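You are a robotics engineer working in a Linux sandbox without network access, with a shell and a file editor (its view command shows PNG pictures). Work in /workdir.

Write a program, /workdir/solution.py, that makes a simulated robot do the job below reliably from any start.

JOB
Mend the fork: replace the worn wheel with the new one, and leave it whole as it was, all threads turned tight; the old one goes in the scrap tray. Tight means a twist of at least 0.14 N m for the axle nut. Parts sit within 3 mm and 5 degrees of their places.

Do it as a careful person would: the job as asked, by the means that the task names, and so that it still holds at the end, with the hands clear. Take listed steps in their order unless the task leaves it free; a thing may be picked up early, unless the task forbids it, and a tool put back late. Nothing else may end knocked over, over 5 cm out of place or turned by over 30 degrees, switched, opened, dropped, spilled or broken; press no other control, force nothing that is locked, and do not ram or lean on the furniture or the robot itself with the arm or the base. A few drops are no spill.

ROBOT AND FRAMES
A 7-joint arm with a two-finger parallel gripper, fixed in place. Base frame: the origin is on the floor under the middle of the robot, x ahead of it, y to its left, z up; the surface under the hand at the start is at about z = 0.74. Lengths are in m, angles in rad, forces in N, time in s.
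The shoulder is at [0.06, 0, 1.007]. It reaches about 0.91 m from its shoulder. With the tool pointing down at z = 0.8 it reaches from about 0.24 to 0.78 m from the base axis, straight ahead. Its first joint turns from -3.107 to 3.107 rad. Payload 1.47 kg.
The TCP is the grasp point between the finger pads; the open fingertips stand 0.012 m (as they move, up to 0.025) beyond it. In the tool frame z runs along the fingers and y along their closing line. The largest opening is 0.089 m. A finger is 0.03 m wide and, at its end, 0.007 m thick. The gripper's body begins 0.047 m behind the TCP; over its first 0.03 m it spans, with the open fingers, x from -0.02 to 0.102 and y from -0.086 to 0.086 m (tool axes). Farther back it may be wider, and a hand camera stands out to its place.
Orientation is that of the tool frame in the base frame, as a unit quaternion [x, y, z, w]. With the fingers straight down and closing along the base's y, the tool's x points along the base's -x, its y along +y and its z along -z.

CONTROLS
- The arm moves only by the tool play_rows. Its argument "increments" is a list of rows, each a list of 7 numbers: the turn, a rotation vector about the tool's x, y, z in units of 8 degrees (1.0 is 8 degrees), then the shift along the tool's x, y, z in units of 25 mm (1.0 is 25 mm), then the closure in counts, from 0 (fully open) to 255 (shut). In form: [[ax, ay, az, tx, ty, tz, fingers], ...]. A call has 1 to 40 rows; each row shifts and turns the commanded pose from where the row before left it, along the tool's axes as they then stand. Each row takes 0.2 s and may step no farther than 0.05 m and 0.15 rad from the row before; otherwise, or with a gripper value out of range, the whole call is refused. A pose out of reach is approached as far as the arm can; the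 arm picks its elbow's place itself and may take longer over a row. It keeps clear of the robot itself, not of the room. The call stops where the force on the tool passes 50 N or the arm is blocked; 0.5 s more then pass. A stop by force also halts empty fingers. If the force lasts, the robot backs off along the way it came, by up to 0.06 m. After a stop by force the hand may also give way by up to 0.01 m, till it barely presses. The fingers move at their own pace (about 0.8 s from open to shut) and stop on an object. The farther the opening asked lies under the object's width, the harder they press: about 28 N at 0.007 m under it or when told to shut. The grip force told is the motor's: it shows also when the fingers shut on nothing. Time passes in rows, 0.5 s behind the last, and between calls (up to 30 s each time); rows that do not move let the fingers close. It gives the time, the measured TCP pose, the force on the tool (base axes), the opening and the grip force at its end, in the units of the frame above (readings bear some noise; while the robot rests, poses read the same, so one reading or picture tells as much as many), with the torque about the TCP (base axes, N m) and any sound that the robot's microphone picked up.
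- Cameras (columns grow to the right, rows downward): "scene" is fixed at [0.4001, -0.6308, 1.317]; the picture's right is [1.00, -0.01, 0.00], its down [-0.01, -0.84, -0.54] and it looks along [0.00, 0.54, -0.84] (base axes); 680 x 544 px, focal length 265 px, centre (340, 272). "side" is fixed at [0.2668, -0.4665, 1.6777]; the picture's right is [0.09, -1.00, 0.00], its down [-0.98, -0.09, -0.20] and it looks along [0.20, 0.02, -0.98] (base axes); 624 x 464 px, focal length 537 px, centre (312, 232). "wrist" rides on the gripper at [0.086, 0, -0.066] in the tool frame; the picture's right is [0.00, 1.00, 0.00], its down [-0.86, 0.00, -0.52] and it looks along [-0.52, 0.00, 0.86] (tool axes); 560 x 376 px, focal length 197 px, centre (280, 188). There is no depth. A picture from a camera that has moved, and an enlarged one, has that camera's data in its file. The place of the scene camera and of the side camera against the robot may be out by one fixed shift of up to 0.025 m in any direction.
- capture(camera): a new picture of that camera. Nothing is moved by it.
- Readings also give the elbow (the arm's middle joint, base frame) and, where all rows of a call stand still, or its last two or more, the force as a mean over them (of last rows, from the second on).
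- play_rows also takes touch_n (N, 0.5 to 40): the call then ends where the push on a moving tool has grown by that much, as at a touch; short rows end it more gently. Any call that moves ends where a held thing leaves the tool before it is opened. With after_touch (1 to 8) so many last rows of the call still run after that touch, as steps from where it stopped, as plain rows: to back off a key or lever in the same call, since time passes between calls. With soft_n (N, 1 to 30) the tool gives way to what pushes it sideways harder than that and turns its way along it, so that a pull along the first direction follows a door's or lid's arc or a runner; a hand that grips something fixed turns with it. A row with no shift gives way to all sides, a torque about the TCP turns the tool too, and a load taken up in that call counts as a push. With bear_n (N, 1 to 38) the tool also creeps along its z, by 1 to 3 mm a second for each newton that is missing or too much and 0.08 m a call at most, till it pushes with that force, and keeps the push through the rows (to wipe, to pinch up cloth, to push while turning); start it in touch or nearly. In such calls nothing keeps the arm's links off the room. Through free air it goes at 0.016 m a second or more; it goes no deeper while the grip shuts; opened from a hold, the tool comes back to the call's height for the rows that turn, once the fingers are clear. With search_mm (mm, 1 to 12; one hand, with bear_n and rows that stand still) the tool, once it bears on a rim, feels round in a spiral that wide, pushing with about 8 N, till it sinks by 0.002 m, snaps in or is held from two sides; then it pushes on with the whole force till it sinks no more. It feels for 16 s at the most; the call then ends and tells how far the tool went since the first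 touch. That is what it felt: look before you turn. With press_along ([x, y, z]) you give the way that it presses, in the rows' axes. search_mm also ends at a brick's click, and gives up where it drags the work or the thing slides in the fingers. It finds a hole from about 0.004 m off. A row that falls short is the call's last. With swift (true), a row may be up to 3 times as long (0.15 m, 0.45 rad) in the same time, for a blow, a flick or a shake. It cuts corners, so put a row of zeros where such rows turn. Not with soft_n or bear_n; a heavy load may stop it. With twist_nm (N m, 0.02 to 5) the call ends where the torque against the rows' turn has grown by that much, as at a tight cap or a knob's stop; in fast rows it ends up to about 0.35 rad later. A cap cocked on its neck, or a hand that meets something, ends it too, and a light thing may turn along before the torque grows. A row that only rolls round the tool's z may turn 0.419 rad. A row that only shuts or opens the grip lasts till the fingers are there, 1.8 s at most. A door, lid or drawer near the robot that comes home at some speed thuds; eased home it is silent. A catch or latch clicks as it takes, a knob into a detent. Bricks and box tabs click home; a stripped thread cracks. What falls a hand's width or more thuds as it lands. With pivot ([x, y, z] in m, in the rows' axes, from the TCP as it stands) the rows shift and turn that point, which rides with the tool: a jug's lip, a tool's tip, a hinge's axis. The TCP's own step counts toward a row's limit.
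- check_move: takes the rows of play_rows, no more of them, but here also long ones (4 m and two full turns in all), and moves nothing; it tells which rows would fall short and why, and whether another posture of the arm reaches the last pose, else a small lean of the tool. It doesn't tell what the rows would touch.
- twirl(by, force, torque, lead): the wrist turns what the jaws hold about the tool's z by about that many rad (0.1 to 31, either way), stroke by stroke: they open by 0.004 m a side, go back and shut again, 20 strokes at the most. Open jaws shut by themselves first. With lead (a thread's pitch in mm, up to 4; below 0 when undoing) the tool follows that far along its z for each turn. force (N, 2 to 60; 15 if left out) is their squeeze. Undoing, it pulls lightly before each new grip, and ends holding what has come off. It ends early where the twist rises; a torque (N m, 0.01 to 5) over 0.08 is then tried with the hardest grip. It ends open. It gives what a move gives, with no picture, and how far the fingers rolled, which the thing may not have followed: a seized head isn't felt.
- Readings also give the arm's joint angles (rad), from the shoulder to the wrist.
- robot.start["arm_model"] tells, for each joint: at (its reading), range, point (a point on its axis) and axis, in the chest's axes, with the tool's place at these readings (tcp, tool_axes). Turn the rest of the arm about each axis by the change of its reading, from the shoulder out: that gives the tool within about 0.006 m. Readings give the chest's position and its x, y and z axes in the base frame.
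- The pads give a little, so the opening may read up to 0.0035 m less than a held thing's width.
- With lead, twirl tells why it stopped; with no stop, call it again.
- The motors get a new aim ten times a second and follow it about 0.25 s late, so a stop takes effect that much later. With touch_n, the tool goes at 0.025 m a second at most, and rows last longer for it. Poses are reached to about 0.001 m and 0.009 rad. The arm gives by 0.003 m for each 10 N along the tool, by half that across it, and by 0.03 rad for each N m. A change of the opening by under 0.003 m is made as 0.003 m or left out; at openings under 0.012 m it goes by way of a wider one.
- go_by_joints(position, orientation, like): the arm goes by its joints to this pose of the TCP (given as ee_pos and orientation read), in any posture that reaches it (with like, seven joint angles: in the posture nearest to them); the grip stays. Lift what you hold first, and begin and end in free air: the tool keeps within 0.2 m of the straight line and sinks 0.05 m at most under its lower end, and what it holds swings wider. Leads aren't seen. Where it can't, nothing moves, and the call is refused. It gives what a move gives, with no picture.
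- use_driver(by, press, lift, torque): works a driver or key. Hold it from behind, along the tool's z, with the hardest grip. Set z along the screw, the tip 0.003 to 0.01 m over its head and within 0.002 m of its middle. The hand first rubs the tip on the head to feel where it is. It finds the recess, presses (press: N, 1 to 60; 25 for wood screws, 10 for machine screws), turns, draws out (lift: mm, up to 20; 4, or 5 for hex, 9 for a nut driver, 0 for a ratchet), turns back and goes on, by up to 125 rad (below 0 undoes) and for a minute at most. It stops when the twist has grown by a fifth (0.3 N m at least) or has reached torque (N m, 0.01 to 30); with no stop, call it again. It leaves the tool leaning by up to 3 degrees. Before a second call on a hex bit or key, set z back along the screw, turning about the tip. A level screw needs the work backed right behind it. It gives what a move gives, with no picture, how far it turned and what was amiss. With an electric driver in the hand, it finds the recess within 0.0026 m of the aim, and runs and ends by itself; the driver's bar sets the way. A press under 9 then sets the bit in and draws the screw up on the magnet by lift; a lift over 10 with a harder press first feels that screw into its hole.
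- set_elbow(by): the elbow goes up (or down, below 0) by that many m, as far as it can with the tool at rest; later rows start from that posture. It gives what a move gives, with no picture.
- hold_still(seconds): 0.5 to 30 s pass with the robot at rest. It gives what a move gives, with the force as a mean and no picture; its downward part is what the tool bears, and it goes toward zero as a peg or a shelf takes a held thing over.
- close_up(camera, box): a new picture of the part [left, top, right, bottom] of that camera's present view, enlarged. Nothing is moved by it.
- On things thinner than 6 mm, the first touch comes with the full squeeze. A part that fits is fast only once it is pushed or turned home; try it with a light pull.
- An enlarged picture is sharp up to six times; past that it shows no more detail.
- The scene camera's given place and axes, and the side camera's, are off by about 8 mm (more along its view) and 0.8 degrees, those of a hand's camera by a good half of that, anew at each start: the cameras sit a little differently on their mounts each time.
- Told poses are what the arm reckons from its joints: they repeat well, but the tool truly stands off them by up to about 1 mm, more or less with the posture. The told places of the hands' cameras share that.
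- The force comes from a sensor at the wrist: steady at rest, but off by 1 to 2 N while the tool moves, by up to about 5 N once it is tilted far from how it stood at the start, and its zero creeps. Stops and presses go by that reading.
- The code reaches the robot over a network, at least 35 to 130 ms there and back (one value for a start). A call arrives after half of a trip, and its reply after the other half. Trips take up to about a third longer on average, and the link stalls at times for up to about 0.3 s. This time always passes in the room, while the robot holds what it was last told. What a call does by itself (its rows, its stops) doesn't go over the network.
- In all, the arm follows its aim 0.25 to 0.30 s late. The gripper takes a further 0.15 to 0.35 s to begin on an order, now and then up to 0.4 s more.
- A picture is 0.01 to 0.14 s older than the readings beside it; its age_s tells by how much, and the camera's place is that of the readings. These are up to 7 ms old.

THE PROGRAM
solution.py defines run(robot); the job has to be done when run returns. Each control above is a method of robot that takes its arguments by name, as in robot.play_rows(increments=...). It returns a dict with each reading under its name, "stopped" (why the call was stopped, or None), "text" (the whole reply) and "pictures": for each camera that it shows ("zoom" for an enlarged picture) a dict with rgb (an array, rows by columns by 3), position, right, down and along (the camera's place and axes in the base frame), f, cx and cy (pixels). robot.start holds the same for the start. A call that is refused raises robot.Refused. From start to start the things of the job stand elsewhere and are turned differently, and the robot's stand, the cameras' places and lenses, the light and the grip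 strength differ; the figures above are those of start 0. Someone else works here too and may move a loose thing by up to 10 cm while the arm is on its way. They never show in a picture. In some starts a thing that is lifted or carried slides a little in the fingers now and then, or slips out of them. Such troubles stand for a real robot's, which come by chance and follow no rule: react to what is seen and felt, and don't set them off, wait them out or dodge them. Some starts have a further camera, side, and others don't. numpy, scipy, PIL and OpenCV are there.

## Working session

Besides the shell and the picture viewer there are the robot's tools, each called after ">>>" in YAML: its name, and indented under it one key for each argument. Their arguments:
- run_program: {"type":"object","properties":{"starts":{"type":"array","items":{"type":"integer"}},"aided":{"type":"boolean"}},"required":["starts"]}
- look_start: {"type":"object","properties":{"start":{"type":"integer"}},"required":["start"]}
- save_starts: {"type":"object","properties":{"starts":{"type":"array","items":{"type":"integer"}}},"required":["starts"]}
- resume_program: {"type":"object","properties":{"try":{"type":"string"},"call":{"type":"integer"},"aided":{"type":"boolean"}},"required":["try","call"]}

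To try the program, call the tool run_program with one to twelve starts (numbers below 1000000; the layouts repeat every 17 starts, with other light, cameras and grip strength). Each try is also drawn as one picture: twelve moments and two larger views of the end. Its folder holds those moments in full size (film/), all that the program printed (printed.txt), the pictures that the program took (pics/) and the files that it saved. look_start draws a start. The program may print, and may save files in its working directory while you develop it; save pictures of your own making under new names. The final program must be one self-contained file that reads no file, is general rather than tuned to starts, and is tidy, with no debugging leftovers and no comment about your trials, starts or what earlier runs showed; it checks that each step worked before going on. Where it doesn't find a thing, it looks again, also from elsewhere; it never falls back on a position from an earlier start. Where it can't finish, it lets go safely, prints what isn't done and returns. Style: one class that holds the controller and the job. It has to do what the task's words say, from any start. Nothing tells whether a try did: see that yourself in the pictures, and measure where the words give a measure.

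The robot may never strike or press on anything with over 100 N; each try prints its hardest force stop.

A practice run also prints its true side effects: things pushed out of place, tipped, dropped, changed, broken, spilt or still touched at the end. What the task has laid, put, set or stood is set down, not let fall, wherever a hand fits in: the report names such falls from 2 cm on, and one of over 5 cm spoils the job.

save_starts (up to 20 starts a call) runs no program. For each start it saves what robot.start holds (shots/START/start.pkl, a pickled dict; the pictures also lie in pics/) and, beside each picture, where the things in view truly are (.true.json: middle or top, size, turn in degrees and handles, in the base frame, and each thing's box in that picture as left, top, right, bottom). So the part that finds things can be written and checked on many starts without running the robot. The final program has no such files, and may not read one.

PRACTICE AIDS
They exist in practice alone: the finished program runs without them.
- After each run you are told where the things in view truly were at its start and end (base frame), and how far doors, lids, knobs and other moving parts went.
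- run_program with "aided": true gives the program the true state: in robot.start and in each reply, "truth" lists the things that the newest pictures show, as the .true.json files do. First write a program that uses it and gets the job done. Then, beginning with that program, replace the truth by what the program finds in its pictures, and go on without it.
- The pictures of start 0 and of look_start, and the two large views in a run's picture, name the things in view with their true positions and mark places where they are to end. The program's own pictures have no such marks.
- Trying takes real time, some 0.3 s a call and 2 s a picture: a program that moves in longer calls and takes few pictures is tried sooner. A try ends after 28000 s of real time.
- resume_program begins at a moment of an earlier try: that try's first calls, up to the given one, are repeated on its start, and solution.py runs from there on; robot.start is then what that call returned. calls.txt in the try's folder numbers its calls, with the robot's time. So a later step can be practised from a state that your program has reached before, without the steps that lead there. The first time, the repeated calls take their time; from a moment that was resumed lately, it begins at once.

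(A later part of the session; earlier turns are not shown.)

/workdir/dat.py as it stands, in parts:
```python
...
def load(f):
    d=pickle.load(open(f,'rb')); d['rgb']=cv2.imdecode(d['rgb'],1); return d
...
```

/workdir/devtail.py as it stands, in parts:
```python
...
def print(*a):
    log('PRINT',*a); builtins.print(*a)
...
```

```bash
cd /workdir && cat runs/016_start39/log.txt | cut -c1-220
```

```text
== 0 0s survey 
  fork 4 q0.88 [10.  13.1  5.7] y0.3 t0.3
  fork 7 q0.87 [ 0.  -0.3 -0.4] y-0.1 t0.3
  fork 9 q0.74 [-0.8 -4.1 -1.4] y0.0 t0.3
  fork 11 q0.78 [-3.2 -1.7 -1.4] y-0.0 t0.2
  fork 13 q0.88 [ 0.  -0.5 -0.8] y-0.2 t0.3
  feel_nut 17 -0.0045
  corr [-1.  -4.7  3.5] [-28.7 -14.8  -1.9] fork [419.6 519.4 739.6] 0.1850538849246484 {'new wheel': '[-192.2 -183.2   -0.2] y-0.2 t0.0', 'scrap tray': '[235.8 -47.4  -0.1] y7.0 t0.0'}
== 17 37s unscrew 
    twirl 21 -13.107 [0.4204, 0.5201, 0.8467] 0.0389 [0.2, -0.2, 0.4] [0.42, 0.52, 0.826]
    twirl 23 -12.915 [0.42, 0.5198, 0.8495] 0.0389 [0.1, 0.2, 0.1] [0.42, 0.52, 0.829]
    stop 25 twirl None it has come off its thread and is still held [0.4199, 0.5203, 0.8576] [0.2, 0.4, -0.3]
    twirl 25 -12.566 [0.4199, 0.5203, 0.8576] 0.0256 [0.2, 0.4, -0.3] [0.42, 0.52, 0.836]
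== 25 243s transfer axle nut park
  parking_spot 25 [-110.    0.   -0.] y-0.0 t0.0
  inhand 28 q0.93 [-0.4 -0.2  1. ] t0.4 0.0256 F [0.1, 0.3, 0.0] err [-0.6 -0.5 -1. ] true tilt 1
  inhand 30 q0.95 [-0.5 -0.3  1.5] t0.8 0.0256 F [0.2, 0.1, 0.0] err [-0.1 -0.6 -0.8] true tilt 1
  lower 31 -0.7 off [-0.4  0.9] [0.2, 0.1, 0.5]
== 33 256s transfer fork leg park
  measure 36 fork leg q0.91 [ 0.   0.3 66.7] y0.0 t0.2 err [-0.4 -0.2 -0.6] true tilt 1
  measure 41 fork leg q0.95 [-0.4  0.1 66.8] y0.0 t0.5 err [-0.9 -0.4 -0.4] true tilt 1
  measure 43 fork leg q0.96 [-0.3 -0.1 66.2] y0.0 t0.7 err [-0.8 -0.6 -0.9] true tilt 1
  inhand 45 q0.96 [0.7 0.2 1.1] t0.9 0.036 F [0.1, 0.3, 0.4] err [-0.7 -0.6 -0.9] true tilt 1
  parking_spot 46 [   0. -150.    0.] y-0.0 t0.0
  inhand 48 q0.97 [ 0.6 -0.   1.6] t1.0 0.036 F [0.1, 0.4, -0.5] err [-1.  -0.1 -1.5] true tilt 0
  inhand 50 q0.98 [0.  0.2 1.2] t1.1 0.036 F [0.3, 0.3, -0.5] err [-0.9 -0.1 -1. ] true tilt 0
  lower 51 -0.3 off [1.8 1. ] [-0.1, 0.1, 0.7]
== 53 283s transfer worn wheel scrap
  measure 56 worn wheel q0.82 [ 0.2  0.2 31.6] y0.0 t0.3 err [-0.3 -0.4 -0.3] true tilt 0
  measure 61 worn wheel q0.78 [ 0.3  0.1 31.7] y0.0 t0.6 err [-0.3 -0.4 -0.2] true tilt 0
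  measure 63 worn wheel q0.66 [-0.4  0.2 31.5] y0.0 t0.5 err [-1.  -0.4 -0.4] true tilt 0
  inhand 65 q0.69 [1.4 0.1 0.4] t1.1 0.0756 F [-0.2, 0.7, 0.7] err [-0.7 -0.6 -0.4] true tilt 0
  measure 69 scrap tray q0.69 [229.1 -49.   -0.7] y7.6 t0.2 err [ 0.8  0.2 -1.1] true tilt 0
  inhand 74 q0.77 [ 1.2  0.  -0.1] t0.6 0.0756 F [0.1, 0.6, -1.4] err [-1.3  0.6 -0.5] true tilt 8
  inhand 77 q0.74 [ 1.   0.2 -0. ] t0.6 0.0756 F [0.0, 0.4, -1.2] err [-0.4  0.2 -0.3] true tilt 7
  measure 78 scrap tray q0.70 [226.9 -49.1   0.9] y7.5 t0.7 err [-1.5 -0.   0.5] true tilt 0
  lower 80 6.7 off [ 1.1 -1.9] [0.0, 0.7, -0.2]
  measure 87 scrap tray q1.00 [227.3 -49.2   2.8] y7.7 t1.1 err [-1.1 -0.2  2.4] true tilt 0
  measure 90 worn wheel q0.52 None 
  measure 92 worn wheel q0.99 [225.8 -51.1   4. ] y-0.2 t0.5 err [-0.6 -0.8  0.1] true tilt 0
  spot 92 [225.8 -51.1   4. ] y-0.2 t0.5
  is_scrapped 92 True
== 92 334s transfer new wheel mount
  measure 94 new wheel q0.98 [-193.6 -183.    -0.5] y-0.2 t0.3 err [ 0.5 -0.2 -0.4] true tilt 0
  measure 99 new wheel q0.89 [-194.4 -183.2    0.3] y-0.2 t0.5 err [-0.1 -0.3  0.4] true tilt 0
  measure 101 new wheel q0.73 [-194.1 -182.8    0.4] y-0.2 t0.4 err [0.2 0.  0.5] true tilt 0
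  inhand 103 q0.74 [-0.5 -0.8  0.1] t0.2 0.0756 F [0.3, 1.0, 0.3] err [ 0.1  0.2 -0.6] true tilt 0
  inhand 106 q0.77 [-1.2 -1.2 -0.2] t0.3 0.0756 F [-0.1, 0.3, -1.4] err [-1.1  0.2 -0.1] true tilt 0
  inhand 108 q0.77 [-1.3 -1.7  0.2] t0.3 0.0756 F [0.2, 0.3, -1.4] err [-1.4 -0.4 -0.5] true tilt 0
    stop 110 play_rows 6 stopped in row 34: the force on the tool changed by as much as was asked; the commanded pose now lies on the r [0.4215, 0.5196, 0.7924] [0.0, 0.2, 0.6]
  lower 110 0.6 off [0.1 0.2] [0.0, 0.2, 0.6]
  measure 113 new wheel q0.84 [ 0.2  0.1 31.6] y0.0 t0.3 err [-0.3 -0.4 -0.3] true tilt 0
== 113 375s transfer fork leg mount
  measure 116 fork leg q0.96 [   2.3 -149.4   -0.4] y-0.3 t0.2 err [ 0.3 -1.  -0.8] true tilt 0
  measure 121 fork leg q0.97 [   1.6 -148.8   -0.7] y-0.2 t0.1 err [-0.4 -0.4 -1. ] true tilt 0
  measure 123 fork leg q0.98 [   1.6 -149.    -0.5] y-0.2 t0.2 err [-0.3 -0.6 -0.9] true tilt 0
  inhand 125 q0.97 [-0.5 -0.2  0.6] t0.4 0.036 F [0.2, 0.3, 0.2] err [-0.2  0.  -0.9] true tilt 0
  inhand 128 q0.97 [0.2 0.2 0.3] t0.3 0.036 F [0.0, 0.3, -0.5] err [-1.1 -0.4 -0.8] true tilt 0
  inhand 130 q0.98 [0.1 0.4 0.5] t0.4 0.036 F [0.1, 0.4, -0.4] err [-1.4 -0.6 -1.1] true tilt 0
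    stop 132 play_rows 6 stopped in row 17: the force on the tool changed by as much as was asked; the commanded pose now lies on the r [0.4439, 0.5199, 0.833] [-0.1, 0.0, 1.0]
  lower 132 -0.7 off [0.4 0. ] [-0.1, 0.0, 1.0]
  measure 135 fork leg q0.94 [ 0.4  0.6 67.5] y-0.1 t0.1 err [-1.   0.   0.1] true tilt 1
== 135 404s transfer axle nut screw_on
  measure 138 axle nut q0.95 [-110.1   -0.1   -0.6] y-179.7 t0.4 err [-0.5 -0.  -1.5] true tilt 0
  measure 143 axle nut q0.91 [-110.2   -0.6   -0.2] y-179.7 t0.6 err [-0.6 -0.5 -1.1] true tilt 0
  measure 145 axle nut q0.90 [-110.2   -0.7   -0.2] y-179.7 t0.7 err [-0.7 -0.6 -1.1] true tilt 0
  inhand 147 q0.95 [0.8 0.1 1.2] t1.0 0.0256 F [-0.1, 0.3, 0.3] err [ 0.2 -0.5 -1.7] true tilt 1
  inhand 150 q0.93 [ 1.2 -0.3  1.3] t1.0 0.0256 F [-0.4, 0.2, -0.1] err [ 0.5  0.4 -1.3] true tilt 1
  inhand 152 q0.93 [ 1.  -0.7  1.4] t1.2 0.0256 F [0.0, 0.5, -0.3] err [ 0.6 -0.3 -1.2] true tilt 1
    stop 154 play_rows 6 stopped in row 8: the force on the tool changed by as much as was asked; the commanded pose now lies on the ro [0.4193, 0.52, 0.8522] [0.3, 0.0, 0.8]
  lower 154 -0.3 off [-0.7  0.1] [0.3, 0.0, 0.8]
    twirl 156 20.769 [0.4204, 0.5196, 0.8482] 0.0389 [0.1, 0.1, 0.2] [0.42, 0.52, 0.827]
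    twirl 158 15.708 [0.4204, 0.5204, 0.8447] 0.0389 [0.1, 0.1, 0.4] [0.42, 0.52, 0.824]
    stop 160 twirl None the twist at the wrist rose to the torque asked for [0.4204, 0.5196, 0.8436] [0.2, 0.2, 0.2]
    twirl 160 0.698 [0.4204, 0.5196, 0.8436] 0.0391 [0.2, 0.2, 0.2] [0.42, 0.52, 0.824]
  twist_of_nut 166 0.2600
  feel_nut 171 0.0000
== 171 598s finish 
  measure 175 scrap tray q0.95 [228.8 -49.6  -0.7] y7.7 t0.7 err [ 0.4 -0.4 -1.1] true tilt 0
  measure 177 worn wheel q0.93 [225.9 -50.7   4.3] y-0.2 t0.5 err [-0.5 -0.6  0.4] true tilt 0
  is_scrapped 177 True
PRINT Done: the new wheel is fitted, the nut is home and tight, and the worn wheel lies in the tray.
END 178 605.6 10.077142738
```

View /workdir/runs/016_start34/film.png

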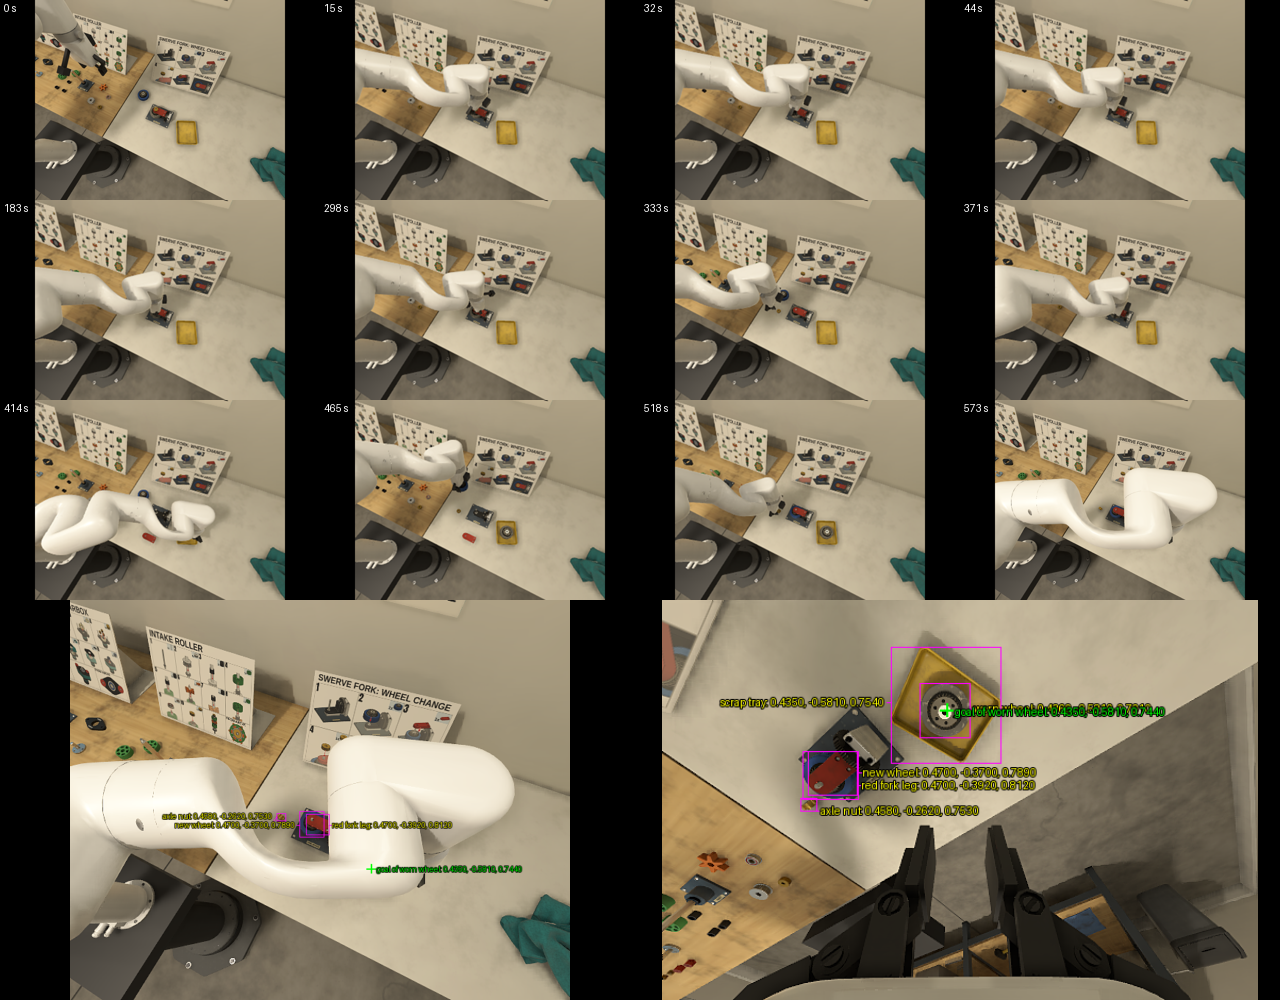

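```bash
cd /workdir && grep -v "^  measure.*None" runs/016_start34/log.txt | cut -c1-200 | sed -n 8,200p
```

```text
  corr [-0.4  0.2 -0.7] [-21.5  17.4   9. ] fork [ 470.1 -369.5  739.8] -90.13296076107177 {'new wheel': '[-134.4   82.8   -0.2] y90.1 t0.0', 'scrap tray': '[216.2 -34.1  -0.1] y-159.0 t0.0'}
== 17 42s unscrew 
    twirl 21 -12.933 [0.4699, -0.3694, 0.846] 0.0388 [0.2, 0.0, -0.3] [0.47, -0.37, 0.826]
    twirl 23 -12.741 [0.4705, -0.3703, 0.8494] 0.0388 [0.2, -0.2, 0.0] [0.47, -0.37, 0.829]
    twirl 25 -12.566 [0.4702, -0.3699, 0.8526] 0.0388 [0.2, -0.2, -0.1] [0.47, -0.37, 0.831]
    stop 27 twirl None it has come off its thread and is still held [0.4703, -0.3695, 0.8578] [0.0, 0.3, -0.6]
    twirl 27 -4.608 [0.4703, -0.3695, 0.8578] 0.026 [0.0, 0.3, -0.6] [0.47, -0.37, 0.836]
== 27 298s transfer axle nut park
  parking_spot 27 [-110.  -30.   -0.] y0.0 t0.0
    stop 29 play_rows None stopped in row 13: the held thing left the tool; the commanded pose is now the measured one [0.4465, -0.2824, 0.8755] [0.2, 0.2, -0.3]
PRINT Trying again: the axle nut slipped out of the fingers.
  measure 34 axle nut q0.91 [-74.4 -18.8  -1. ] y90.1 t0.3 err [ 0.1  0.5 -1.7] true tilt 0
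  spot 34 [-74.4 -18.8  -1. ] y90.1 t0.3
  measure 39 axle nut q0.92 [-74.8 -18.8  -0.6] y90.1 t0.2 err [-0.4  0.4 -1.3] true tilt 0
  measure 41 axle nut q0.91 [-74.9 -18.7  -0.3] y90.1 t0.2 err [-0.4  0.5 -1. ] true tilt 0
  inhand 43 q0.87 [-0.1  0.2  0.8] t0.5 0.026 F [0.2, 0.3, 0.0] err [-0.3  0.4 -1.2] true tilt 1
  parking_spot 44 [-110.  -30.   -0.] y0.0 t0.0
  inhand 46 q0.87 [-0.3  0.3  1.3] t0.7 0.026 F [0.1, 0.0, -0.6] err [ 0.5 -0.  -0.9] true tilt 0
  inhand 48 q0.91 [-0.2  0.9  1.7] t0.8 0.026 F [0.1, 0.2, -0.2] err [ 0.3  0.  -1.1] true tilt 1
  lower 49 -1.4 off [-0.2 -0. ] [-0.2, 0.5, 0.4]
== 51 333s transfer fork leg park
  measure 54 fork leg q0.84 [ 0.1  0.1 67.1] y0.0 t0.1 err [-0.4  0.1 -0.1] true tilt 1
  measure 59 fork leg q0.85 [-0.3 -0.1 66.8] y0.1 t0.2 err [-0.8 -0.1 -0.4] true tilt 1
  measure 61 fork leg q0.86 [-0.1  0.2 66.5] y0.0 t0.5 err [-0.6  0.2 -0.5] true tilt 1
  inhand 63 q0.85 [-0.1  0.4  0.4] t0.7 0.036 F [0.2, -0.2, -0.3] err [-0.6  0.2 -0.8] true tilt 1
    stop 64 play_rows 15 stopped in row 9: the held thing left the tool; the commanded pose is now the measured one [0.4704, -0.393, 0.8747] [0.5, 0.3, -0.1]
PRINT Trying again: the fork leg slipped out of the fingers.
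  measure 75 fork leg q0.65 [ 4.5  0.2 61.5] y0.6 t0.6 err [ 3.9  0.5 -5.5] true tilt 1
  spot 75 [ 4.5  0.2 61.5] y0.6 t0.6
  measure 80 fork leg q0.78 [ 0.8 -0.5 66.5] y0.6 t0.4 err [ 0.3 -0.3 -0.8] true tilt 1
  measure 83 fork leg q0.69 [ 3.2  0.1 62.5] y0.6 t0.8 err [ 2.6  0.4 -4.4] true tilt 1
  measure 88 fork leg q0.82 [-0.2 -0.3 66.7] y0.6 t0.4 err [-0.7 -0.  -0.4] true tilt 1
  measure 91 fork leg q0.78 [ 1.6 -0.2 64.1] y0.5 t1.1 err [ 1.   0.  -2.7] true tilt 1
  measure 96 fork leg q0.85 [-0.  -0.6 66.3] y0.6 t0.5 err [-0.6 -0.3 -0.7] true tilt 1
  measure 98 fork leg q0.86 [ 0.  -0.5 66.3] y0.6 t0.8 err [-0.5 -0.2 -0.6] true tilt 1
  inhand 100 q0.84 [ 0.5 -0.1  0.2] t0.5 0.036 F [0.3, 0.3, 0.3] err [-0.9 -0.4 -0.7] true tilt 1
  parking_spot 101 [   0. -150.    0.] y0.0 t0.0
  inhand 103 q0.95 [0.3 0.4 0.8] t0.4 0.036 F [0.0, 0.0, -0.9] err [-0.3  0.4 -0.9] true tilt 0
  inhand 105 q0.96 [ 0.5 -0.   0.4] t0.5 0.036 F [0.3, 0.0, -0.7] err [-0.  -0.4 -0.8] true tilt 0
  lower 106 -0.4 off [-0.5  0.1] [0.2, -0.3, 0.3]
== 108 385s transfer worn wheel scrap
  measure 111 worn wheel q0.77 [ 0.3 -0.4 30.8] y0.0 t0.3 err [-0.3 -0.3 -0.9] true tilt 0
  measure 116 worn wheel q0.77 [-0.  -0.2 31.4] y0.0 t0.4 err [-0.7 -0.1 -0.3] true tilt 0
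  measure 118 worn wheel q0.69 [-0.5 -0.1 31.1] y0.0 t0.2 err [-1.  -0.1 -0.6] true tilt 0
  inhand 120 q0.69 [0.7 0.2 0.3] t0.3 0.0756 F [0.4, -0.1, 0.1] err [-1.1 -0.1 -0.5] true tilt 0
  measure 124 scrap tray q0.70 [211.  -34.4   0. ] y-157.8 t0.5 err [-0.6  0.1 -0.2] true tilt 0
  inhand 127 q0.77 [-0.5  0.1  2. ] t0.2 0.0756 F [0.3, 0.0, -2.0] err [-0.   0.1 -0.9] true tilt 0
  inhand 129 q0.78 [-0.4  0.   2.1] t0.3 0.0756 F [0.2, 0.0, -1.5] err [ 0.1 -0.  -0.5] true tilt 0
  measure 130 scrap tray q0.57 [211.4 -34.    0.2] y-157.6 t0.7 err [-0.1  0.4  0. ] true tilt 0
  lower 131 -0.2 off [-0.8  0.3] [0.4, -0.3, 0.2]
  measure 136 scrap tray q0.98 [211.1 -34.    0.2] y-157.6 t0.7 err [-0.5  0.4  0. ] true tilt 0
  measure 138 worn wheel q0.98 [211.9 -33.7   3.8] y-123.1 t0.4 err [ 0.2 -0.1  0.1] true tilt 0
  is_scrapped 138 True
== 138 429s transfer new wheel mount
  measure 140 new wheel q0.98 [-135.6   83.5   -0.8] y90.1 t0.1 err [-0.9 -0.1 -0.5] true tilt 0
  measure 145 new wheel q0.91 [-135.5   83.2   -0.1] y90.1 t0.3 err [-0.8 -0.4  0.2] true tilt 0
  measure 147 new wheel q0.81 [-135.6   83.2    0.1] y90.1 t0.2 err [-0.9 -0.4  0.4] true tilt 0
  inhand 149 q0.80 [-0.1 -0.5  0.9] t0.5 0.0756 F [-0.4, 0.3, 0.0] err [-1.  -0.5 -1. ] true tilt 0
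    stop 150 play_rows 15 stopped in row 14: the held thing left the tool; the commanded pose is now the measured one [0.5538, -0.2341, 0.829] [-0.1, 0.1, -0.2]
PRINT Trying again: the new wheel slipped out of the fingers.
  measure 153 new wheel q0.98 [-135.2   90.4   -0.9] y90.1 t0.2 err [ 0.4 -0.1 -0.6] true tilt 0
  measure 158 new wheel q0.91 [-135.5   90.3   -0.1] y90.1 t0.3 err [ 0.1 -0.3  0.2] true tilt 0
  measure 160 new wheel q0.81 [-136.    90.4   -0. ] y90.1 t0.2 err [-0.3 -0.2  0.3] true tilt 0
  inhand 162 q0.81 [ 0.3 -0.9  0.9] t0.3 0.0756 F [0.2, 0.0, -0.1] err [-1.2 -0.  -0.7] true tilt 0
  inhand 165 q0.80 [-0.1 -0.8  0.8] t0.4 0.0756 F [0.1, -0.1, -1.7] err [-0.   0.1 -0.5] true tilt 0
  inhand 167 q0.80 [ 0.3 -1.   0.7] t0.4 0.0756 F [0.2, -0.1, -1.9] err [-0.9 -0.4  0.1] true tilt 0
    stop 169 play_rows 6 stopped in row 33: the force on the tool changed by as much as was asked; the commanded pose now lies on the r [0.4703, -0.3701, 0.793] [-0.2, 0.4, 0.2]
  lower 169 0.5 off [-0.1  0.3] [-0.2, 0.4, 0.2]
  measure 172 new wheel q0.85 [ 0.3  0.1 31.2] y0.0 t0.2 err [-0.3  0.2 -0.5] true tilt 0
== 172 479s transfer fork leg mount
  measure 175 fork leg q0.96 [   0.2 -150.2   -1.2] y-0.4 t0.2 err [ 0.3 -0.4 -1.4] true tilt 0
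  measure 180 fork leg q0.98 [  -0.2 -149.9   -0.8] y-0.4 t0.0 err [-0. -0. -1.] true tilt 0
  measure 182 fork leg q0.96 [  -0.2 -149.8   -0.8] y-0.4 t0.1 err [-0.   0.1 -1. ] true tilt 0
  inhand 184 q0.97 [0.5 0.1 0.2] t0.4 0.036 F [0.3, 0.2, -0.5] err [-0.5 -0.4 -1. ] true tilt 0
  inhand 187 q0.97 [0.9 0.1 0.2] t0.4 0.036 F [0.4, -0.3, -0.8] err [-0.7  0.4 -1.1] true tilt 0
  inhand 189 q0.98 [ 1.  -0.  -0.1] t0.6 0.036 F [0.2, 0.1, -1.0] err [-0.8 -0.3 -0.8] true tilt 0
    stop 191 play_rows 6 stopped in row 17: the force on the tool changed by as much as was asked; the commanded pose now lies on the r [0.4704, -0.3947, 0.833] [0.1, 0.2, 0.0]
  lower 191 -0.3 off [0.3 0.5] [0.1, 0.2, 0.0]
  measure 194 fork leg q0.85 [ 0.3  0.5 67.5] y-0.1 t0.3 err [-0.2  0.5  0.3] true tilt 1
== 194 509s transfer axle nut screw_on
  measure 197 axle nut q0.91 [-110.3  -29.8   -1.3] y90.1 t0.6 err [ 0.1  0.6 -2. ] true tilt 0
  measure 202 axle nut q0.92 [-110.3  -30.3   -0.9] y90.1 t0.3 err [ 0.2 -0.  -1.6] true tilt 0
  measure 204 axle nut q0.92 [-110.3  -30.2   -0.5] y90.1 t0.1 err [ 0.1  0.1 -1.2] true tilt 0
  inhand 206 q0.91 [0.3 0.6 0.9] t0.3 0.026 F [0.4, -0.1, -0.2] err [ 0.6  0.4 -1.3] true tilt 1
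    stop 207 play_rows 15 stopped in row 9: the held thing left the tool; the commanded pose is now the measured one [0.4408, -0.2594, 0.8099] [0.2, 0.0, -0.6]
PRINT Trying again: the axle nut slipped out of the fingers.
  spot 217 None
  measure 222 axle nut q0.98 [-358.2 -112.5   -0.9] y90.1 t0.1 err [-250.8 -100.2   -7.6] true tilt 90
  spot 223 None
  spot 231 None
  measure 236 axle nut q0.98 [-358.2 -112.6   -1. ] y90.1 t0.1 err [-250.7 -100.3   -7.7] true tilt 90
  spot 237 None
  spot 245 None
  measure 250 axle nut q0.98 [-357.7 -112.3   -1.2] y90.1 t0.3 err [-250.2 -100.    -7.9] true tilt 90
  spot 251 None
  spot 254 None
  spot 260 None
  spot 264 None
  spot 268 None
PRINT Stopped: the axle nut was not found. Not done: screw the axle nut tight; check the tray and clear the hand.
END 269 573.0 16.925532158
```

```bash
cd /workdir && grep -v "^  measure.*None" runs/016_start45/log.txt | cut -c1-200 | grep -v "^  measure\|inhand" ; cat runs/016_start45/printed.txt | head -20; sed -n 1,12p runs/016_start45/calls.txt | cut -c1-200; grep -n "left the tool" runs/016_start*/calls.txt | cut -c1-250
```

```text
== 0 0s survey 
  fork 4 q0.89 [-15.8  -5.1   0.4] y0.4 t0.8
  fork 7 q0.89 [ 1.9 -6.9 -0.2] y-0.1 t0.6
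  fork 9 q0.83 [9.4 6.5 0.1] y-0.1 t0.9
  fork 11 q0.82 [18.1 -6.6 -0.8] y-0.1 t0.9
  fork 13 q0.90 [1.4 1.5 0.1] y-0.1 t0.7
  feel_nut 17 0.0001
  corr [-3.9  4.5  3.7] [-76.   15.1  13.2] fork [311.2 566.1 740.3] -45.27616618047354 {'new wheel': '[-115.3  -98.4   -0.2] y45.3 t0.0', 'scrap tray': '[230.6 -30.   -0.3] y149.4 t0.0'}
== 17 36s unscrew 
    twirl 21 -14.137 [0.3109, 0.5655, 0.8477] 0.0387 [0.1, 0.5, 0.3] [0.311, 0.566, 0.827]
    twirl 23 -12.915 [0.3114, 0.566, 0.8498] 0.0387 [-0.1, 0.4, 0.2] [0.311, 0.566, 0.829]
    twirl 25 -12.566 [0.3112, 0.5658, 0.8525] 0.0387 [0.1, 0.1, 0.4] [0.311, 0.566, 0.831]
    twirl 27 -6.004 [0.3122, 0.5665, 0.8544] 0.0387 [0.2, 0.1, 0.3] [0.311, 0.566, 0.831]
    stop 29 twirl None it has come off its thread and is still held [0.3115, 0.5659, 0.8588] [-0.1, -0.2, -0.1]
    twirl 29 -3.491 [0.3115, 0.5659, 0.8588] 0.0256 [-0.1, -0.2, -0.1] [0.311, 0.566, 0.837]
== 29 326s transfer axle nut park
  parking_spot 29 [-110.   30.    0.] y-0.0 t0.0
  lower 35 -0.5 off [-0.2 -0.4] [-0.3, -0.5, 0.7]
== 37 341s transfer fork leg park
  parking_spot 50 [  -0. -150.    0.] y-0.0 t0.0
  lower 55 -0.7 off [-1.2  0.2] [0.2, 0.2, 0.7]
== 57 366s transfer worn wheel scrap
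  lower 80 0.5 off [-0.1 -1. ] [0.2, -0.1, -1.2]
  is_scrapped 87 True
== 87 414s transfer new wheel mount
    stop 105 play_rows 6 stopped in row 7: the force on the tool changed by as much as was asked; the commanded pose now lies on the ro [0.3122, 0.5661, 0.8459] [0.0, 0.3, -1.4]
  lower 105 52.9 off [0.6 0.4] [0.0, 0.3, -1.4]
    search 106 [-0.0007, -0.0003, 0.0] [0.3111, 0.566, 0.7938] [-0.4, -4.5, 10.1]
== 111 465s transfer fork leg mount
    stop 125 play_rows None stopped in row 5: the held thing left the tool; the commanded pose is now the measured one [0.3089, 0.5314, 0.874] [0.0, 0.0, 0.3]
PRINT Trying again: the fork leg slipped out of the fingers.
  spot 137 None
  spot 150 None
  spot 162 None
  spot 173 None
  spot 185 None
  spot 196 None
  spot 208 None
  spot 216 None
  spot 221 None
  spot 231 None
PRINT Stopped: the fork leg was not found. Not done: put the fork leg back; screw the axle nut tight; check the tray and clear the hand.
END 232 540.7 16.884037183
Trying again: the fork leg slipped out of the fingers.
Stopped: the fork leg was not found. Not done: put the fork leg back; screw the axle nut tight; check the tray and clear the hand.
1 3.8 s play_rows
2 7.0 s play_rows
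3 7.0 s capture
4 7.1 s close_up
5 10.3 s play_rows
6 11.9 s play_rows
7 12.0 s close_up
8 16.4 s play_rows
9 16.5 s close_up
10 21.0 s play_rows
11 21.1 s close_up
12 27.2 s play_rows
```

```bash
cd /workdir && ls runs/016_start34/pics | sed -n '1,400p' | tr '\n' ' ' | cut -c1-3000; echo; ls runs/016_start45/pics | tr '\n' ' ' | cut -c1-1500; cat dat.py; cat mont.py; sed -n 204,212p runs/016_start34/calls.txt
```

```text
000_scene.json 000_scene.png 000_side.json 000_side.png 000_wrist.json 000_wrist.png 004_wrist.json 004_wrist.png 005_zoom.json 005_zoom.png 009_zoom.json 009_zoom.png 011_zoom.json 011_zoom.png 014_zoom.json 014_zoom.png 017_zoom.json 017_zoom.png 042_zoom.json 042_zoom.png 043_wrist.json 043_wrist.png 044_zoom.json 044_zoom.png 049_zoom.json 049_zoom.png 051_zoom.json 051_zoom.png 054_zoom.json 054_zoom.png 057_zoom.json 057_zoom.png 059_zoom.json 059_zoom.png 066_zoom.json 066_zoom.png 071_zoom.json 071_zoom.png 073_zoom.json 073_zoom.png 075_zoom.json 075_zoom.png 079_zoom.json 079_zoom.png 080_wrist.json 080_wrist.png 081_zoom.json 081_zoom.png 082_zoom.json 082_zoom.png 083_zoom.json 083_zoom.png 084_zoom.json 084_zoom.png 085_zoom.json 085_zoom.png 086_zoom.json 086_zoom.png 087_zoom.json 087_zoom.png 093_zoom.json 093_zoom.png 096_zoom.json 096_zoom.png 101_zoom.json 101_zoom.png 104_zoom.json 104_zoom.png 109_zoom.json 109_zoom.png 111_zoom.json 111_zoom.png 114_zoom.json 114_zoom.png 117_zoom.json 117_zoom.png 119_zoom.json 119_zoom.png 125_zoom.json 125_zoom.png 131_zoom.json 131_zoom.png 133_zoom.json 133_zoom.png 135_zoom.json 135_zoom.png 139_zoom.json 139_zoom.png 142_zoom.json 142_zoom.png 145_zoom.json 145_zoom.png 146_zoom.json 146_zoom.png 152_zoom.json 152_zoom.png 154_zoom.json 154_zoom.png 156_zoom.json 156_zoom.png 162_zoom.json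 162_zoom.png 164_zoom.json 164_zoom.png 166_zoom.json 166_zoom.png 170_zoom.json 170_zoom.png 175_zoom.json 175_zoom.png 177_zoom.json 177_zoom.png 179_zoom.json 179_zoom.png 183_zoom.json 183_zoom.png 185_zoom.json 185_zoom.png 190_zoom.json 190_zoom.png 193_zoom.json 193_zoom.png 199_zoom.json 199_zoom.png 201_zoom.json 201_zoom.png 203_zoom.json 203_zoom.png 206_zoom.json 206_zoom.png 208_zoom.json 208_zoom.png 213_zoom.json 213_zoom.png 216_zoom.json 216_zoom.png 222_zoom.json 222_zoom.png 224_zoom.json 224_zoom.png 226_zoom.json 226_zoom.png 230_zoom.json 230_zoom.png 231_wrist.json 231_wrist.png 232_zoom.json 232_zoom.png 233_zoom.json 233_zoom.png 234_zoom.json 234_zoom.png 235_zoom.json 235_zoom.png 236_zoom.json 236_zoom.png 237_zoom.json 237_zoom.png 239_zoom.json 239_zoom.png 240_wrist.json 240_wrist.png 241_zoom.json 241_zoom.png 242_zoom.json 242_zoom.png 243_zoom.json 243_zoom.png 246_zoom.json 246_zoom.png 247_wrist.json 247_wrist.png 248_zoom.json 248_zoom.png 249_zoom.json 249_zoom.png 250_zoom.json 250_zoom.png 251_zoom.json 251_zoom.png 253_zoom.json 253_zoom.png 254_wrist.json 254_wrist.png 255_zoom.json 255_zoom.png 256_zoom.json 256_zoom.png 257_zoom.json 257_zoom.png 261_zoom.json 261_zoom.png 262_wrist.json 262_wrist.png 263_zoom.json 263_zoom.png 264_zoom.json 264_zoom.png 265_zoom.json 265_zoom.png 266_zoom.json 266_zoom.png 268_zoom.json 268_zoom.png 269_wrist.json 269_wrist.png 270_zoom.json 270_zoom.png 271_zoom.json 271_zoom.png 272_zoom.json 272_zoom.png 274_zoom.json 274_zoom.png 275_wrist.json 275_wrist.png 277_zoom.json 277_zoom.png 278_wrist.json 278_wrist.png 279_

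000_scene.json 000_scene.png 000_side.json 000_side.png 000_wrist.json 000_wrist.png 004_wrist.json 004_wrist.png 005_zoom.json 005_zoom.png 008_zoom.json 008_zoom.png 011_zoom.json 011_zoom.png 014_zoom.json 014_zoom.png 017_zoom.json 017_zoom.png 042_zoom.json 042_zoom.png 045_zoom.json 045_zoom.png 051_zoom.json 051_zoom.png 056_zoom.json 056_zoom.png 058_zoom.json 058_zoom.png 060_zoom.json 060_zoom.png 064_zoom.json 064_zoom.png 066_zoom.json 066_zoom.png 072_zoom.json 072_zoom.png 078_zoom.json 078_zoom.png 080_zoom.json 080_zoom.png 082_zoom.json 082_zoom.png 086_zoom.json 086_zoom.png 089_zoom.json 089_zoom.png 092_zoom.json 092_zoom.png 093_zoom.json 093_zoom.png 099_zoom.json 099_zoom.png 101_zoom.json 101_zoom.png 103_zoom.json 103_zoom.png 109_zoom.json 109_zoom.png 111_zoom.json 111_zoom.png 113_zoom.json 113_zoom.png 116_zoom.json 116_zoom.png 118_zoom.json 118_zoom.png 123_zoom.json 123_zoom.png 127_zoom.json 127_zoom.png 130_zoom.json 130_zoom.png 135_zoom.json 135_zoom.png 137_zoom.json 137_zoom.png 139_zoom.json 139_zoom.png 145_zoom.json 145_zoom.png 146_wrist.json 146_wrist.png 147_zoom.json 147_zoom.png 148_zoom.json 148_zoom.png 149_zoom.json 149_zoom.png 150_zoom.json 150_zoom.png 151_zoom.json 151_zoom.png 152_zoom.json 152_zoom.png 153_zoom.json 153_zoom.png 154_zoom.json 154_zoom.png 156_zoom.json 156_zoom.png 157_wrist.json 157_wrist.png 158_zoom.json 158_zoom.png 159_zoom.json 159_zoom.png 160_zoom.json 160_zoom.png 161_zoom.json 161_zoom.png 162_z
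import pickle,cv2,glob,numpy as np
def load(f):
    d=pickle.load(open(f,'rb')); d['rgb']=cv2.imdecode(d['rgb'],1); return d
def get(run,tag):
    return [load(f) for f in sorted(glob.glob(f'/workdir/runs/{run}/*_{tag}.pkl'))]
RUNS=sorted(p.split('/')[-1] for p in glob.glob('/workdir/runs/01[345]_*'))
GOOD=[r for r in RUNS if not r.startswith('014')]
def sheet(name,ims,cols,labels=None,scale=1):
    ims=[np.ascontiguousarray(cv2.resize(i,None,fx=scale,fy=scale,interpolation=cv2.INTER_AREA) if scale!=1 else i) for i in ims]
    h=max(i.shape[0] for i in ims); w=max(i.shape[1] for i in ims)
    o=np.zeros((h*((len(ims)+cols-1)//cols),w*cols,3),np.uint8)
    for k,i in enumerate(ims):
        if i.ndim==2: i=np.dstack([i]*3)
        i=i.copy()
        if labels: cv2.putText(i,str(labels[k]),(4,14),0,0.45,(0,255,0),1)
        o[k//cols*h:k//cols*h+i.shape[0],k%cols*w:k%cols*w+i.shape[1]]=i
    cv2.imwrite('/workdir/my/'+name+'.png',o[...,::-1])
import sys,cv2,numpy as np
out=sys.argv[1]; cols=int(sys.argv[2]); fs=sys.argv[3:]
ims=[cv2.imread(f) for f in fs]
h=max(i.shape[0] for i in ims); w=max(i.shape[1] for i in ims)
o=np.zeros((h*((len(ims)+cols-1)//cols),w*cols,3),np.uint8)
for k,(i,f) in enumerate(zip(ims,fs)):
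    cv2.putText(i,'/'.join(f.split('/')[-2:])[:-4],(4,14),0,0.45,(0,255,0),1)
    o[k//cols*h:k//cols*h+i.shape[0],k%cols*w:k%cols*w+i.shape[1]]=i
cv2.imwrite(out,o)
204 520.0 s close_up
205 522.0 s play_rows
206 522.1 s close_up
207 524.3 s play_rows
208 525.7 s play_rows
209 526.5 s play_rows
210 526.5 s close_up
211 526.6 s capture
212 526.7 s close_up
```

```bash
cd /workdir && python mont.py my/m.png 2 runs/016_start34/pics/230_zoom.png runs/016_start34/pics/231_wrist.png runs/016_start45/pics/145_zoom.png runs/016_start45/pics/146_wrist.png
```

```text
(no output)
```

View /workdir/my/m.png

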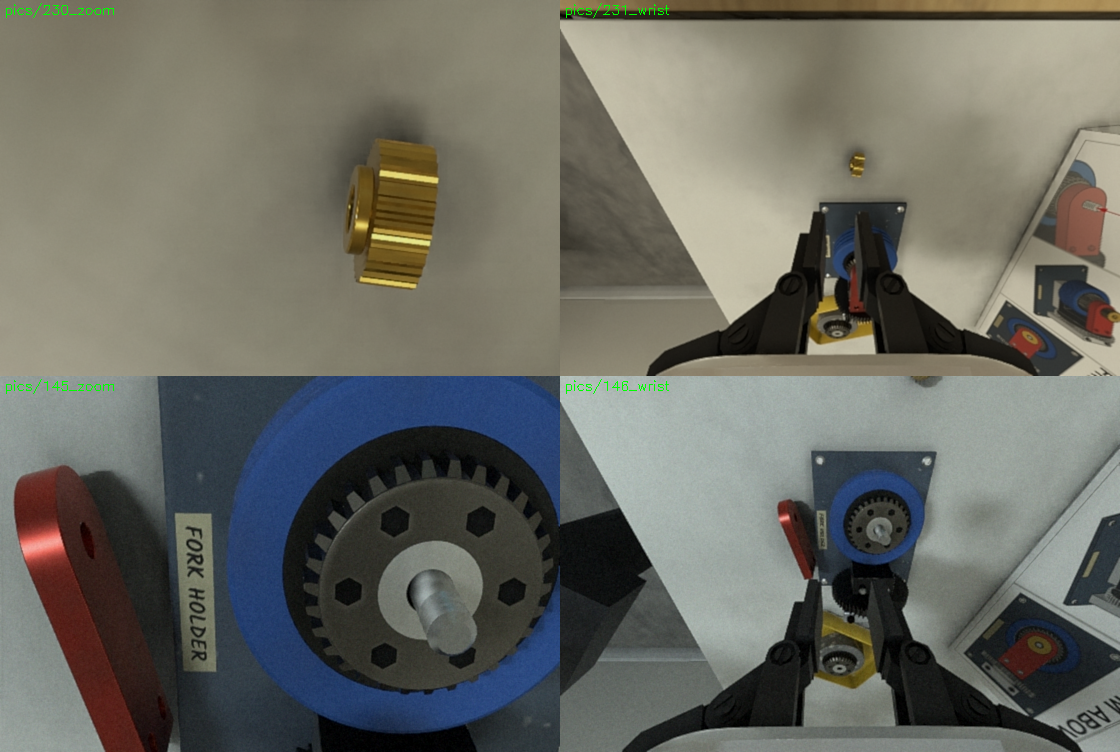

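```bash
cd /workdir && ls runs/ | tr '\n' ' '; echo; grep -il "left the tool\|slip\|lost" runs/*/printed.txt runs/*/log.txt 2>/dev/null | tr '\n' ' '; echo; grep -i -h -A3 "left the tool" runs/01[345]_*/printed.txt runs/01[345]_*/log.txt 2>/dev/null | cut -c1-220 | head -70
```

```text
002_start1 003_start1 004_start1 005_start1 006_start1 007_start1 008_start1 009_start1 010_start1 011_start1 012_start1 013_start0 013_start5 014_start10 014_start11 014_start12 014_start13 014_start14 014_start2 014_start3 014_start4 014_start6 014_start7 014_start8 014_start9 015_start19 015_start20 015_start21 015_start23 015_start24 015_start25 015_start26 015_start27 015_start29 015_start30 015_start32 015_start33 016_start34 016_start39 016_start41 016_start45 
runs/016_start34/printed.txt runs/016_start45/printed.txt runs/014_start12/log.txt runs/014_start13/log.txt runs/014_start14/log.txt runs/014_start3/log.txt runs/014_start6/log.txt runs/015_start24/log.txt runs/015_start32/log.txt runs/016_start34/log.txt runs/016_start41/log.txt runs/016_start45/log.txt 
torque 0.08 27.8; torque 0.0 21.2;    STOP play_rows stopped in row 1: the held thing left the tool; the commanded pose is now the measured one
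torque 0.0 20.6; END {'axle nut': ([0.614, -0.597, 0.747], 110.0, 180), 'red fork leg': ([0.572, -0.432, 0.774], 57.0, 51), 'new wheel': ([0.52, -0.47, 0.789], -148.0, 0), 'worn wheel': ([0.4, -0.634, 0.761], 122.0, 0)}
--
   STOP play_rows stopped in row 1: the held thing left the tool; the commanded pose is now the measured one
torque 0.49 27.9; torque 0.49 27.9; torque 0.6 27.9; END {'axle nut': ([0.7, 0.177, 0.831], -172.0, 0), 'red fork leg': ([0.711, 0.158, 0.816], -59.0, 7), 'new wheel': ([0.7, 0.177, 0.789], -10.0, 0), 'worn wheel': ([0.7
--
torque 0.64 28.1;    STOP play_rows stopped in row 1: the held thing left the tool; the commanded pose is now the measured one
torque 0.44 28.4; torque 0.61 27.7; END {'axle nut': ([0.47, 0.43, 0.829], -107.0, 0), 'red fork leg': ([0.467, 0.408, 0.816], -99.0, 7), 'new wheel': ([0.47, 0.43, 0.789], -156.0, 0), 'worn wheel': ([0.504, 0.248, 0.761
--
   STOP play_rows stopped in row 5: the held thing left the tool; the commanded pose is now the measured one
lifted new wheel tcp [0.198, 0.5962, 0.8683] rel [0.0, 17.0, 111.0] tilt 0 gap 0.0675 0.1
carried new wheel tcp [0.3188, 0.5198, 0.8684] rel [121.0, 94.0, 111.0] tilt 0 gap 0.068 0.0
touch new wheel tcp [0.4416, 0.4272, 0.7848] rel [244.0, 186.0, 27.0] tilt 0 gap 0.068 0.1
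--
   STOP play_rows stopped in row 5: the held thing left the tool; the commanded pose is now the measured one
lifted red fork leg tcp [0.2195, 0.4144, 0.8608] rel [-1.0, -4.0, 116.0] tilt 0 gap 0.0283 0.0
carried red fork leg tcp [0.3433, 0.5211, 0.8676] rel [123.0, -110.0, 122.0] tilt 0 gap 0.0283 0.0
   KEY out of reach, approached as far as the arm can row 14 (row 14: the arm is stretched; short by 0.004 m and 0.0 rad)
--
   STOP play_rows stopped in row 1: the held thing left the tool; the commanded pose is now the measured one
torque 0.59 27.4; torque 0.56 27.6; torque 0.56 27.4;    SHORT [ 0.0034 -0.0041 -0.0002]
END {'axle nut': ([0.12, 0.62, 0.831], 54.0, 0), 'red fork leg': ([0.141, 0.612, 0.812], -22.0, 1), 'new wheel': ([0.12, 0.62, 0.789], 158.0, 0), 'worn wheel': ([0.307, 0.664, 0.761], -161.0, 0)}
--
   STOP play_rows stopped in row 5: the held thing left the tool; the commanded pose is now the measured one
lifted red fork leg tcp [0.4139, 0.5805, 0.8685] rel [1.0, -1.0, 124.0] tilt 0 gap 0.0257 0.0
carried red fork leg tcp [0.5193, 0.4563, 0.8681] rel [126.0, -106.0, 124.0] tilt 0 gap 0.0284 0.1
touch red fork leg tcp [0.6271, 0.3322, 0.8268] rel [250.0, -214.0, 83.0] tilt 0 gap 0.0281 0.1
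```

```bash
cd /workdir && cat shots/0/pics/*wrist*.true.json 2>/dev/null | head -c 1500; echo; cat shots/0/pics/*scene*.true.json | python -c "
import json,sys
d=json.load(sys.stdin)
for t in (d if isinstance(d,list) else d.get('things',d)): print(t)
" | cut -c1-400
```

```text
{"time_s": 0.0, "things": [{"name": "new wheel", "centre": [0.554, -0.235, 0.757], "size": [0.076, 0.076, 0.035], "yaw": -13.0, "tilt": 0, "foot_top_z": [0.74, 0.775], "box": [312, 201, 342, 228]}, {"name": "red fork leg", "centre": [0.47, -0.392, 0.812], "size": [0.08, 0.036, 0.01], "yaw": -90.0, "tilt": 1, "foot_top_z": [0.806, 0.817], "box": [249, 195, 285, 210]}, {"name": "axle nut", "centre": [0.47, -0.37, 0.824], "size": [0.026, 0.026, 0.013], "yaw": -90.0, "tilt": 0, "foot_top_z": [0.817, 0.83], "box": [271, 200, 283, 212]}, {"name": "worn wheel", "centre": [0.47, -0.37, 0.789], "size": [0.076, 0.076, 0.035], "yaw": -90.0, "tilt": 0, "foot_top_z": [0.771, 0.806], "box": [261, 179, 293, 210]}, {"name": "scrap tray", "top": [0.435, -0.581, 0.744], "size": [0.109, 0.129], "yaw": -68.0}, {"name": "scrap tray", "centre": [0.435, -0.581, 0.754], "size": [0.115, 0.135, 0.028], "yaw": -68.0, "tilt": 0, "foot_top_z": [0.74, 0.768], "box": [151, 143, 225, 207]}]}
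{'name': 'new wheel', 'centre': [0.554, -0.235, 0.757], 'size': [0.076, 0.076, 0.035], 'yaw': -13.0, 'tilt': 0, 'foot_top_z': [0.74, 0.775], 'box': [385, 253, 415, 281]}
{'name': 'red fork leg', 'centre': [0.47, -0.392, 0.812], 'size': [0.08, 0.036, 0.01], 'yaw': -90.0, 'tilt': 1, 'foot_top_z': [0.806, 0.817], 'box': [367, 295, 387, 330]}
{'name': 'axle nut', 'centre': [0.47, -0.37, 0.824], 'size': [0.026, 0.026, 0.013], 'yaw': -90.0, 'tilt': 0, 'foot_top_z': [0.817, 0.83], 'box': [370, 293, 382, 306]}
{'name': 'worn wheel', 'centre': [0.47, -0.37, 0.789], 'size': [0.076, 0.076, 0.035], 'yaw': -90.0, 'tilt': 0, 'foot_top_z': [0.771, 0.806], 'box': [357, 291, 391, 324]}
{'name': 'scrap tray', 'top': [0.435, -0.581, 0.744], 'size': [0.109, 0.129], 'yaw': -68.0}
{'name': 'scrap tray', 'centre': [0.435, -0.581, 0.754], 'size': [0.115, 0.135, 0.028], 'yaw': -68.0, 'tilt': 0, 'foot_top_z': [0.74, 0.768], 'box': [322, 371, 409, 463]}
```

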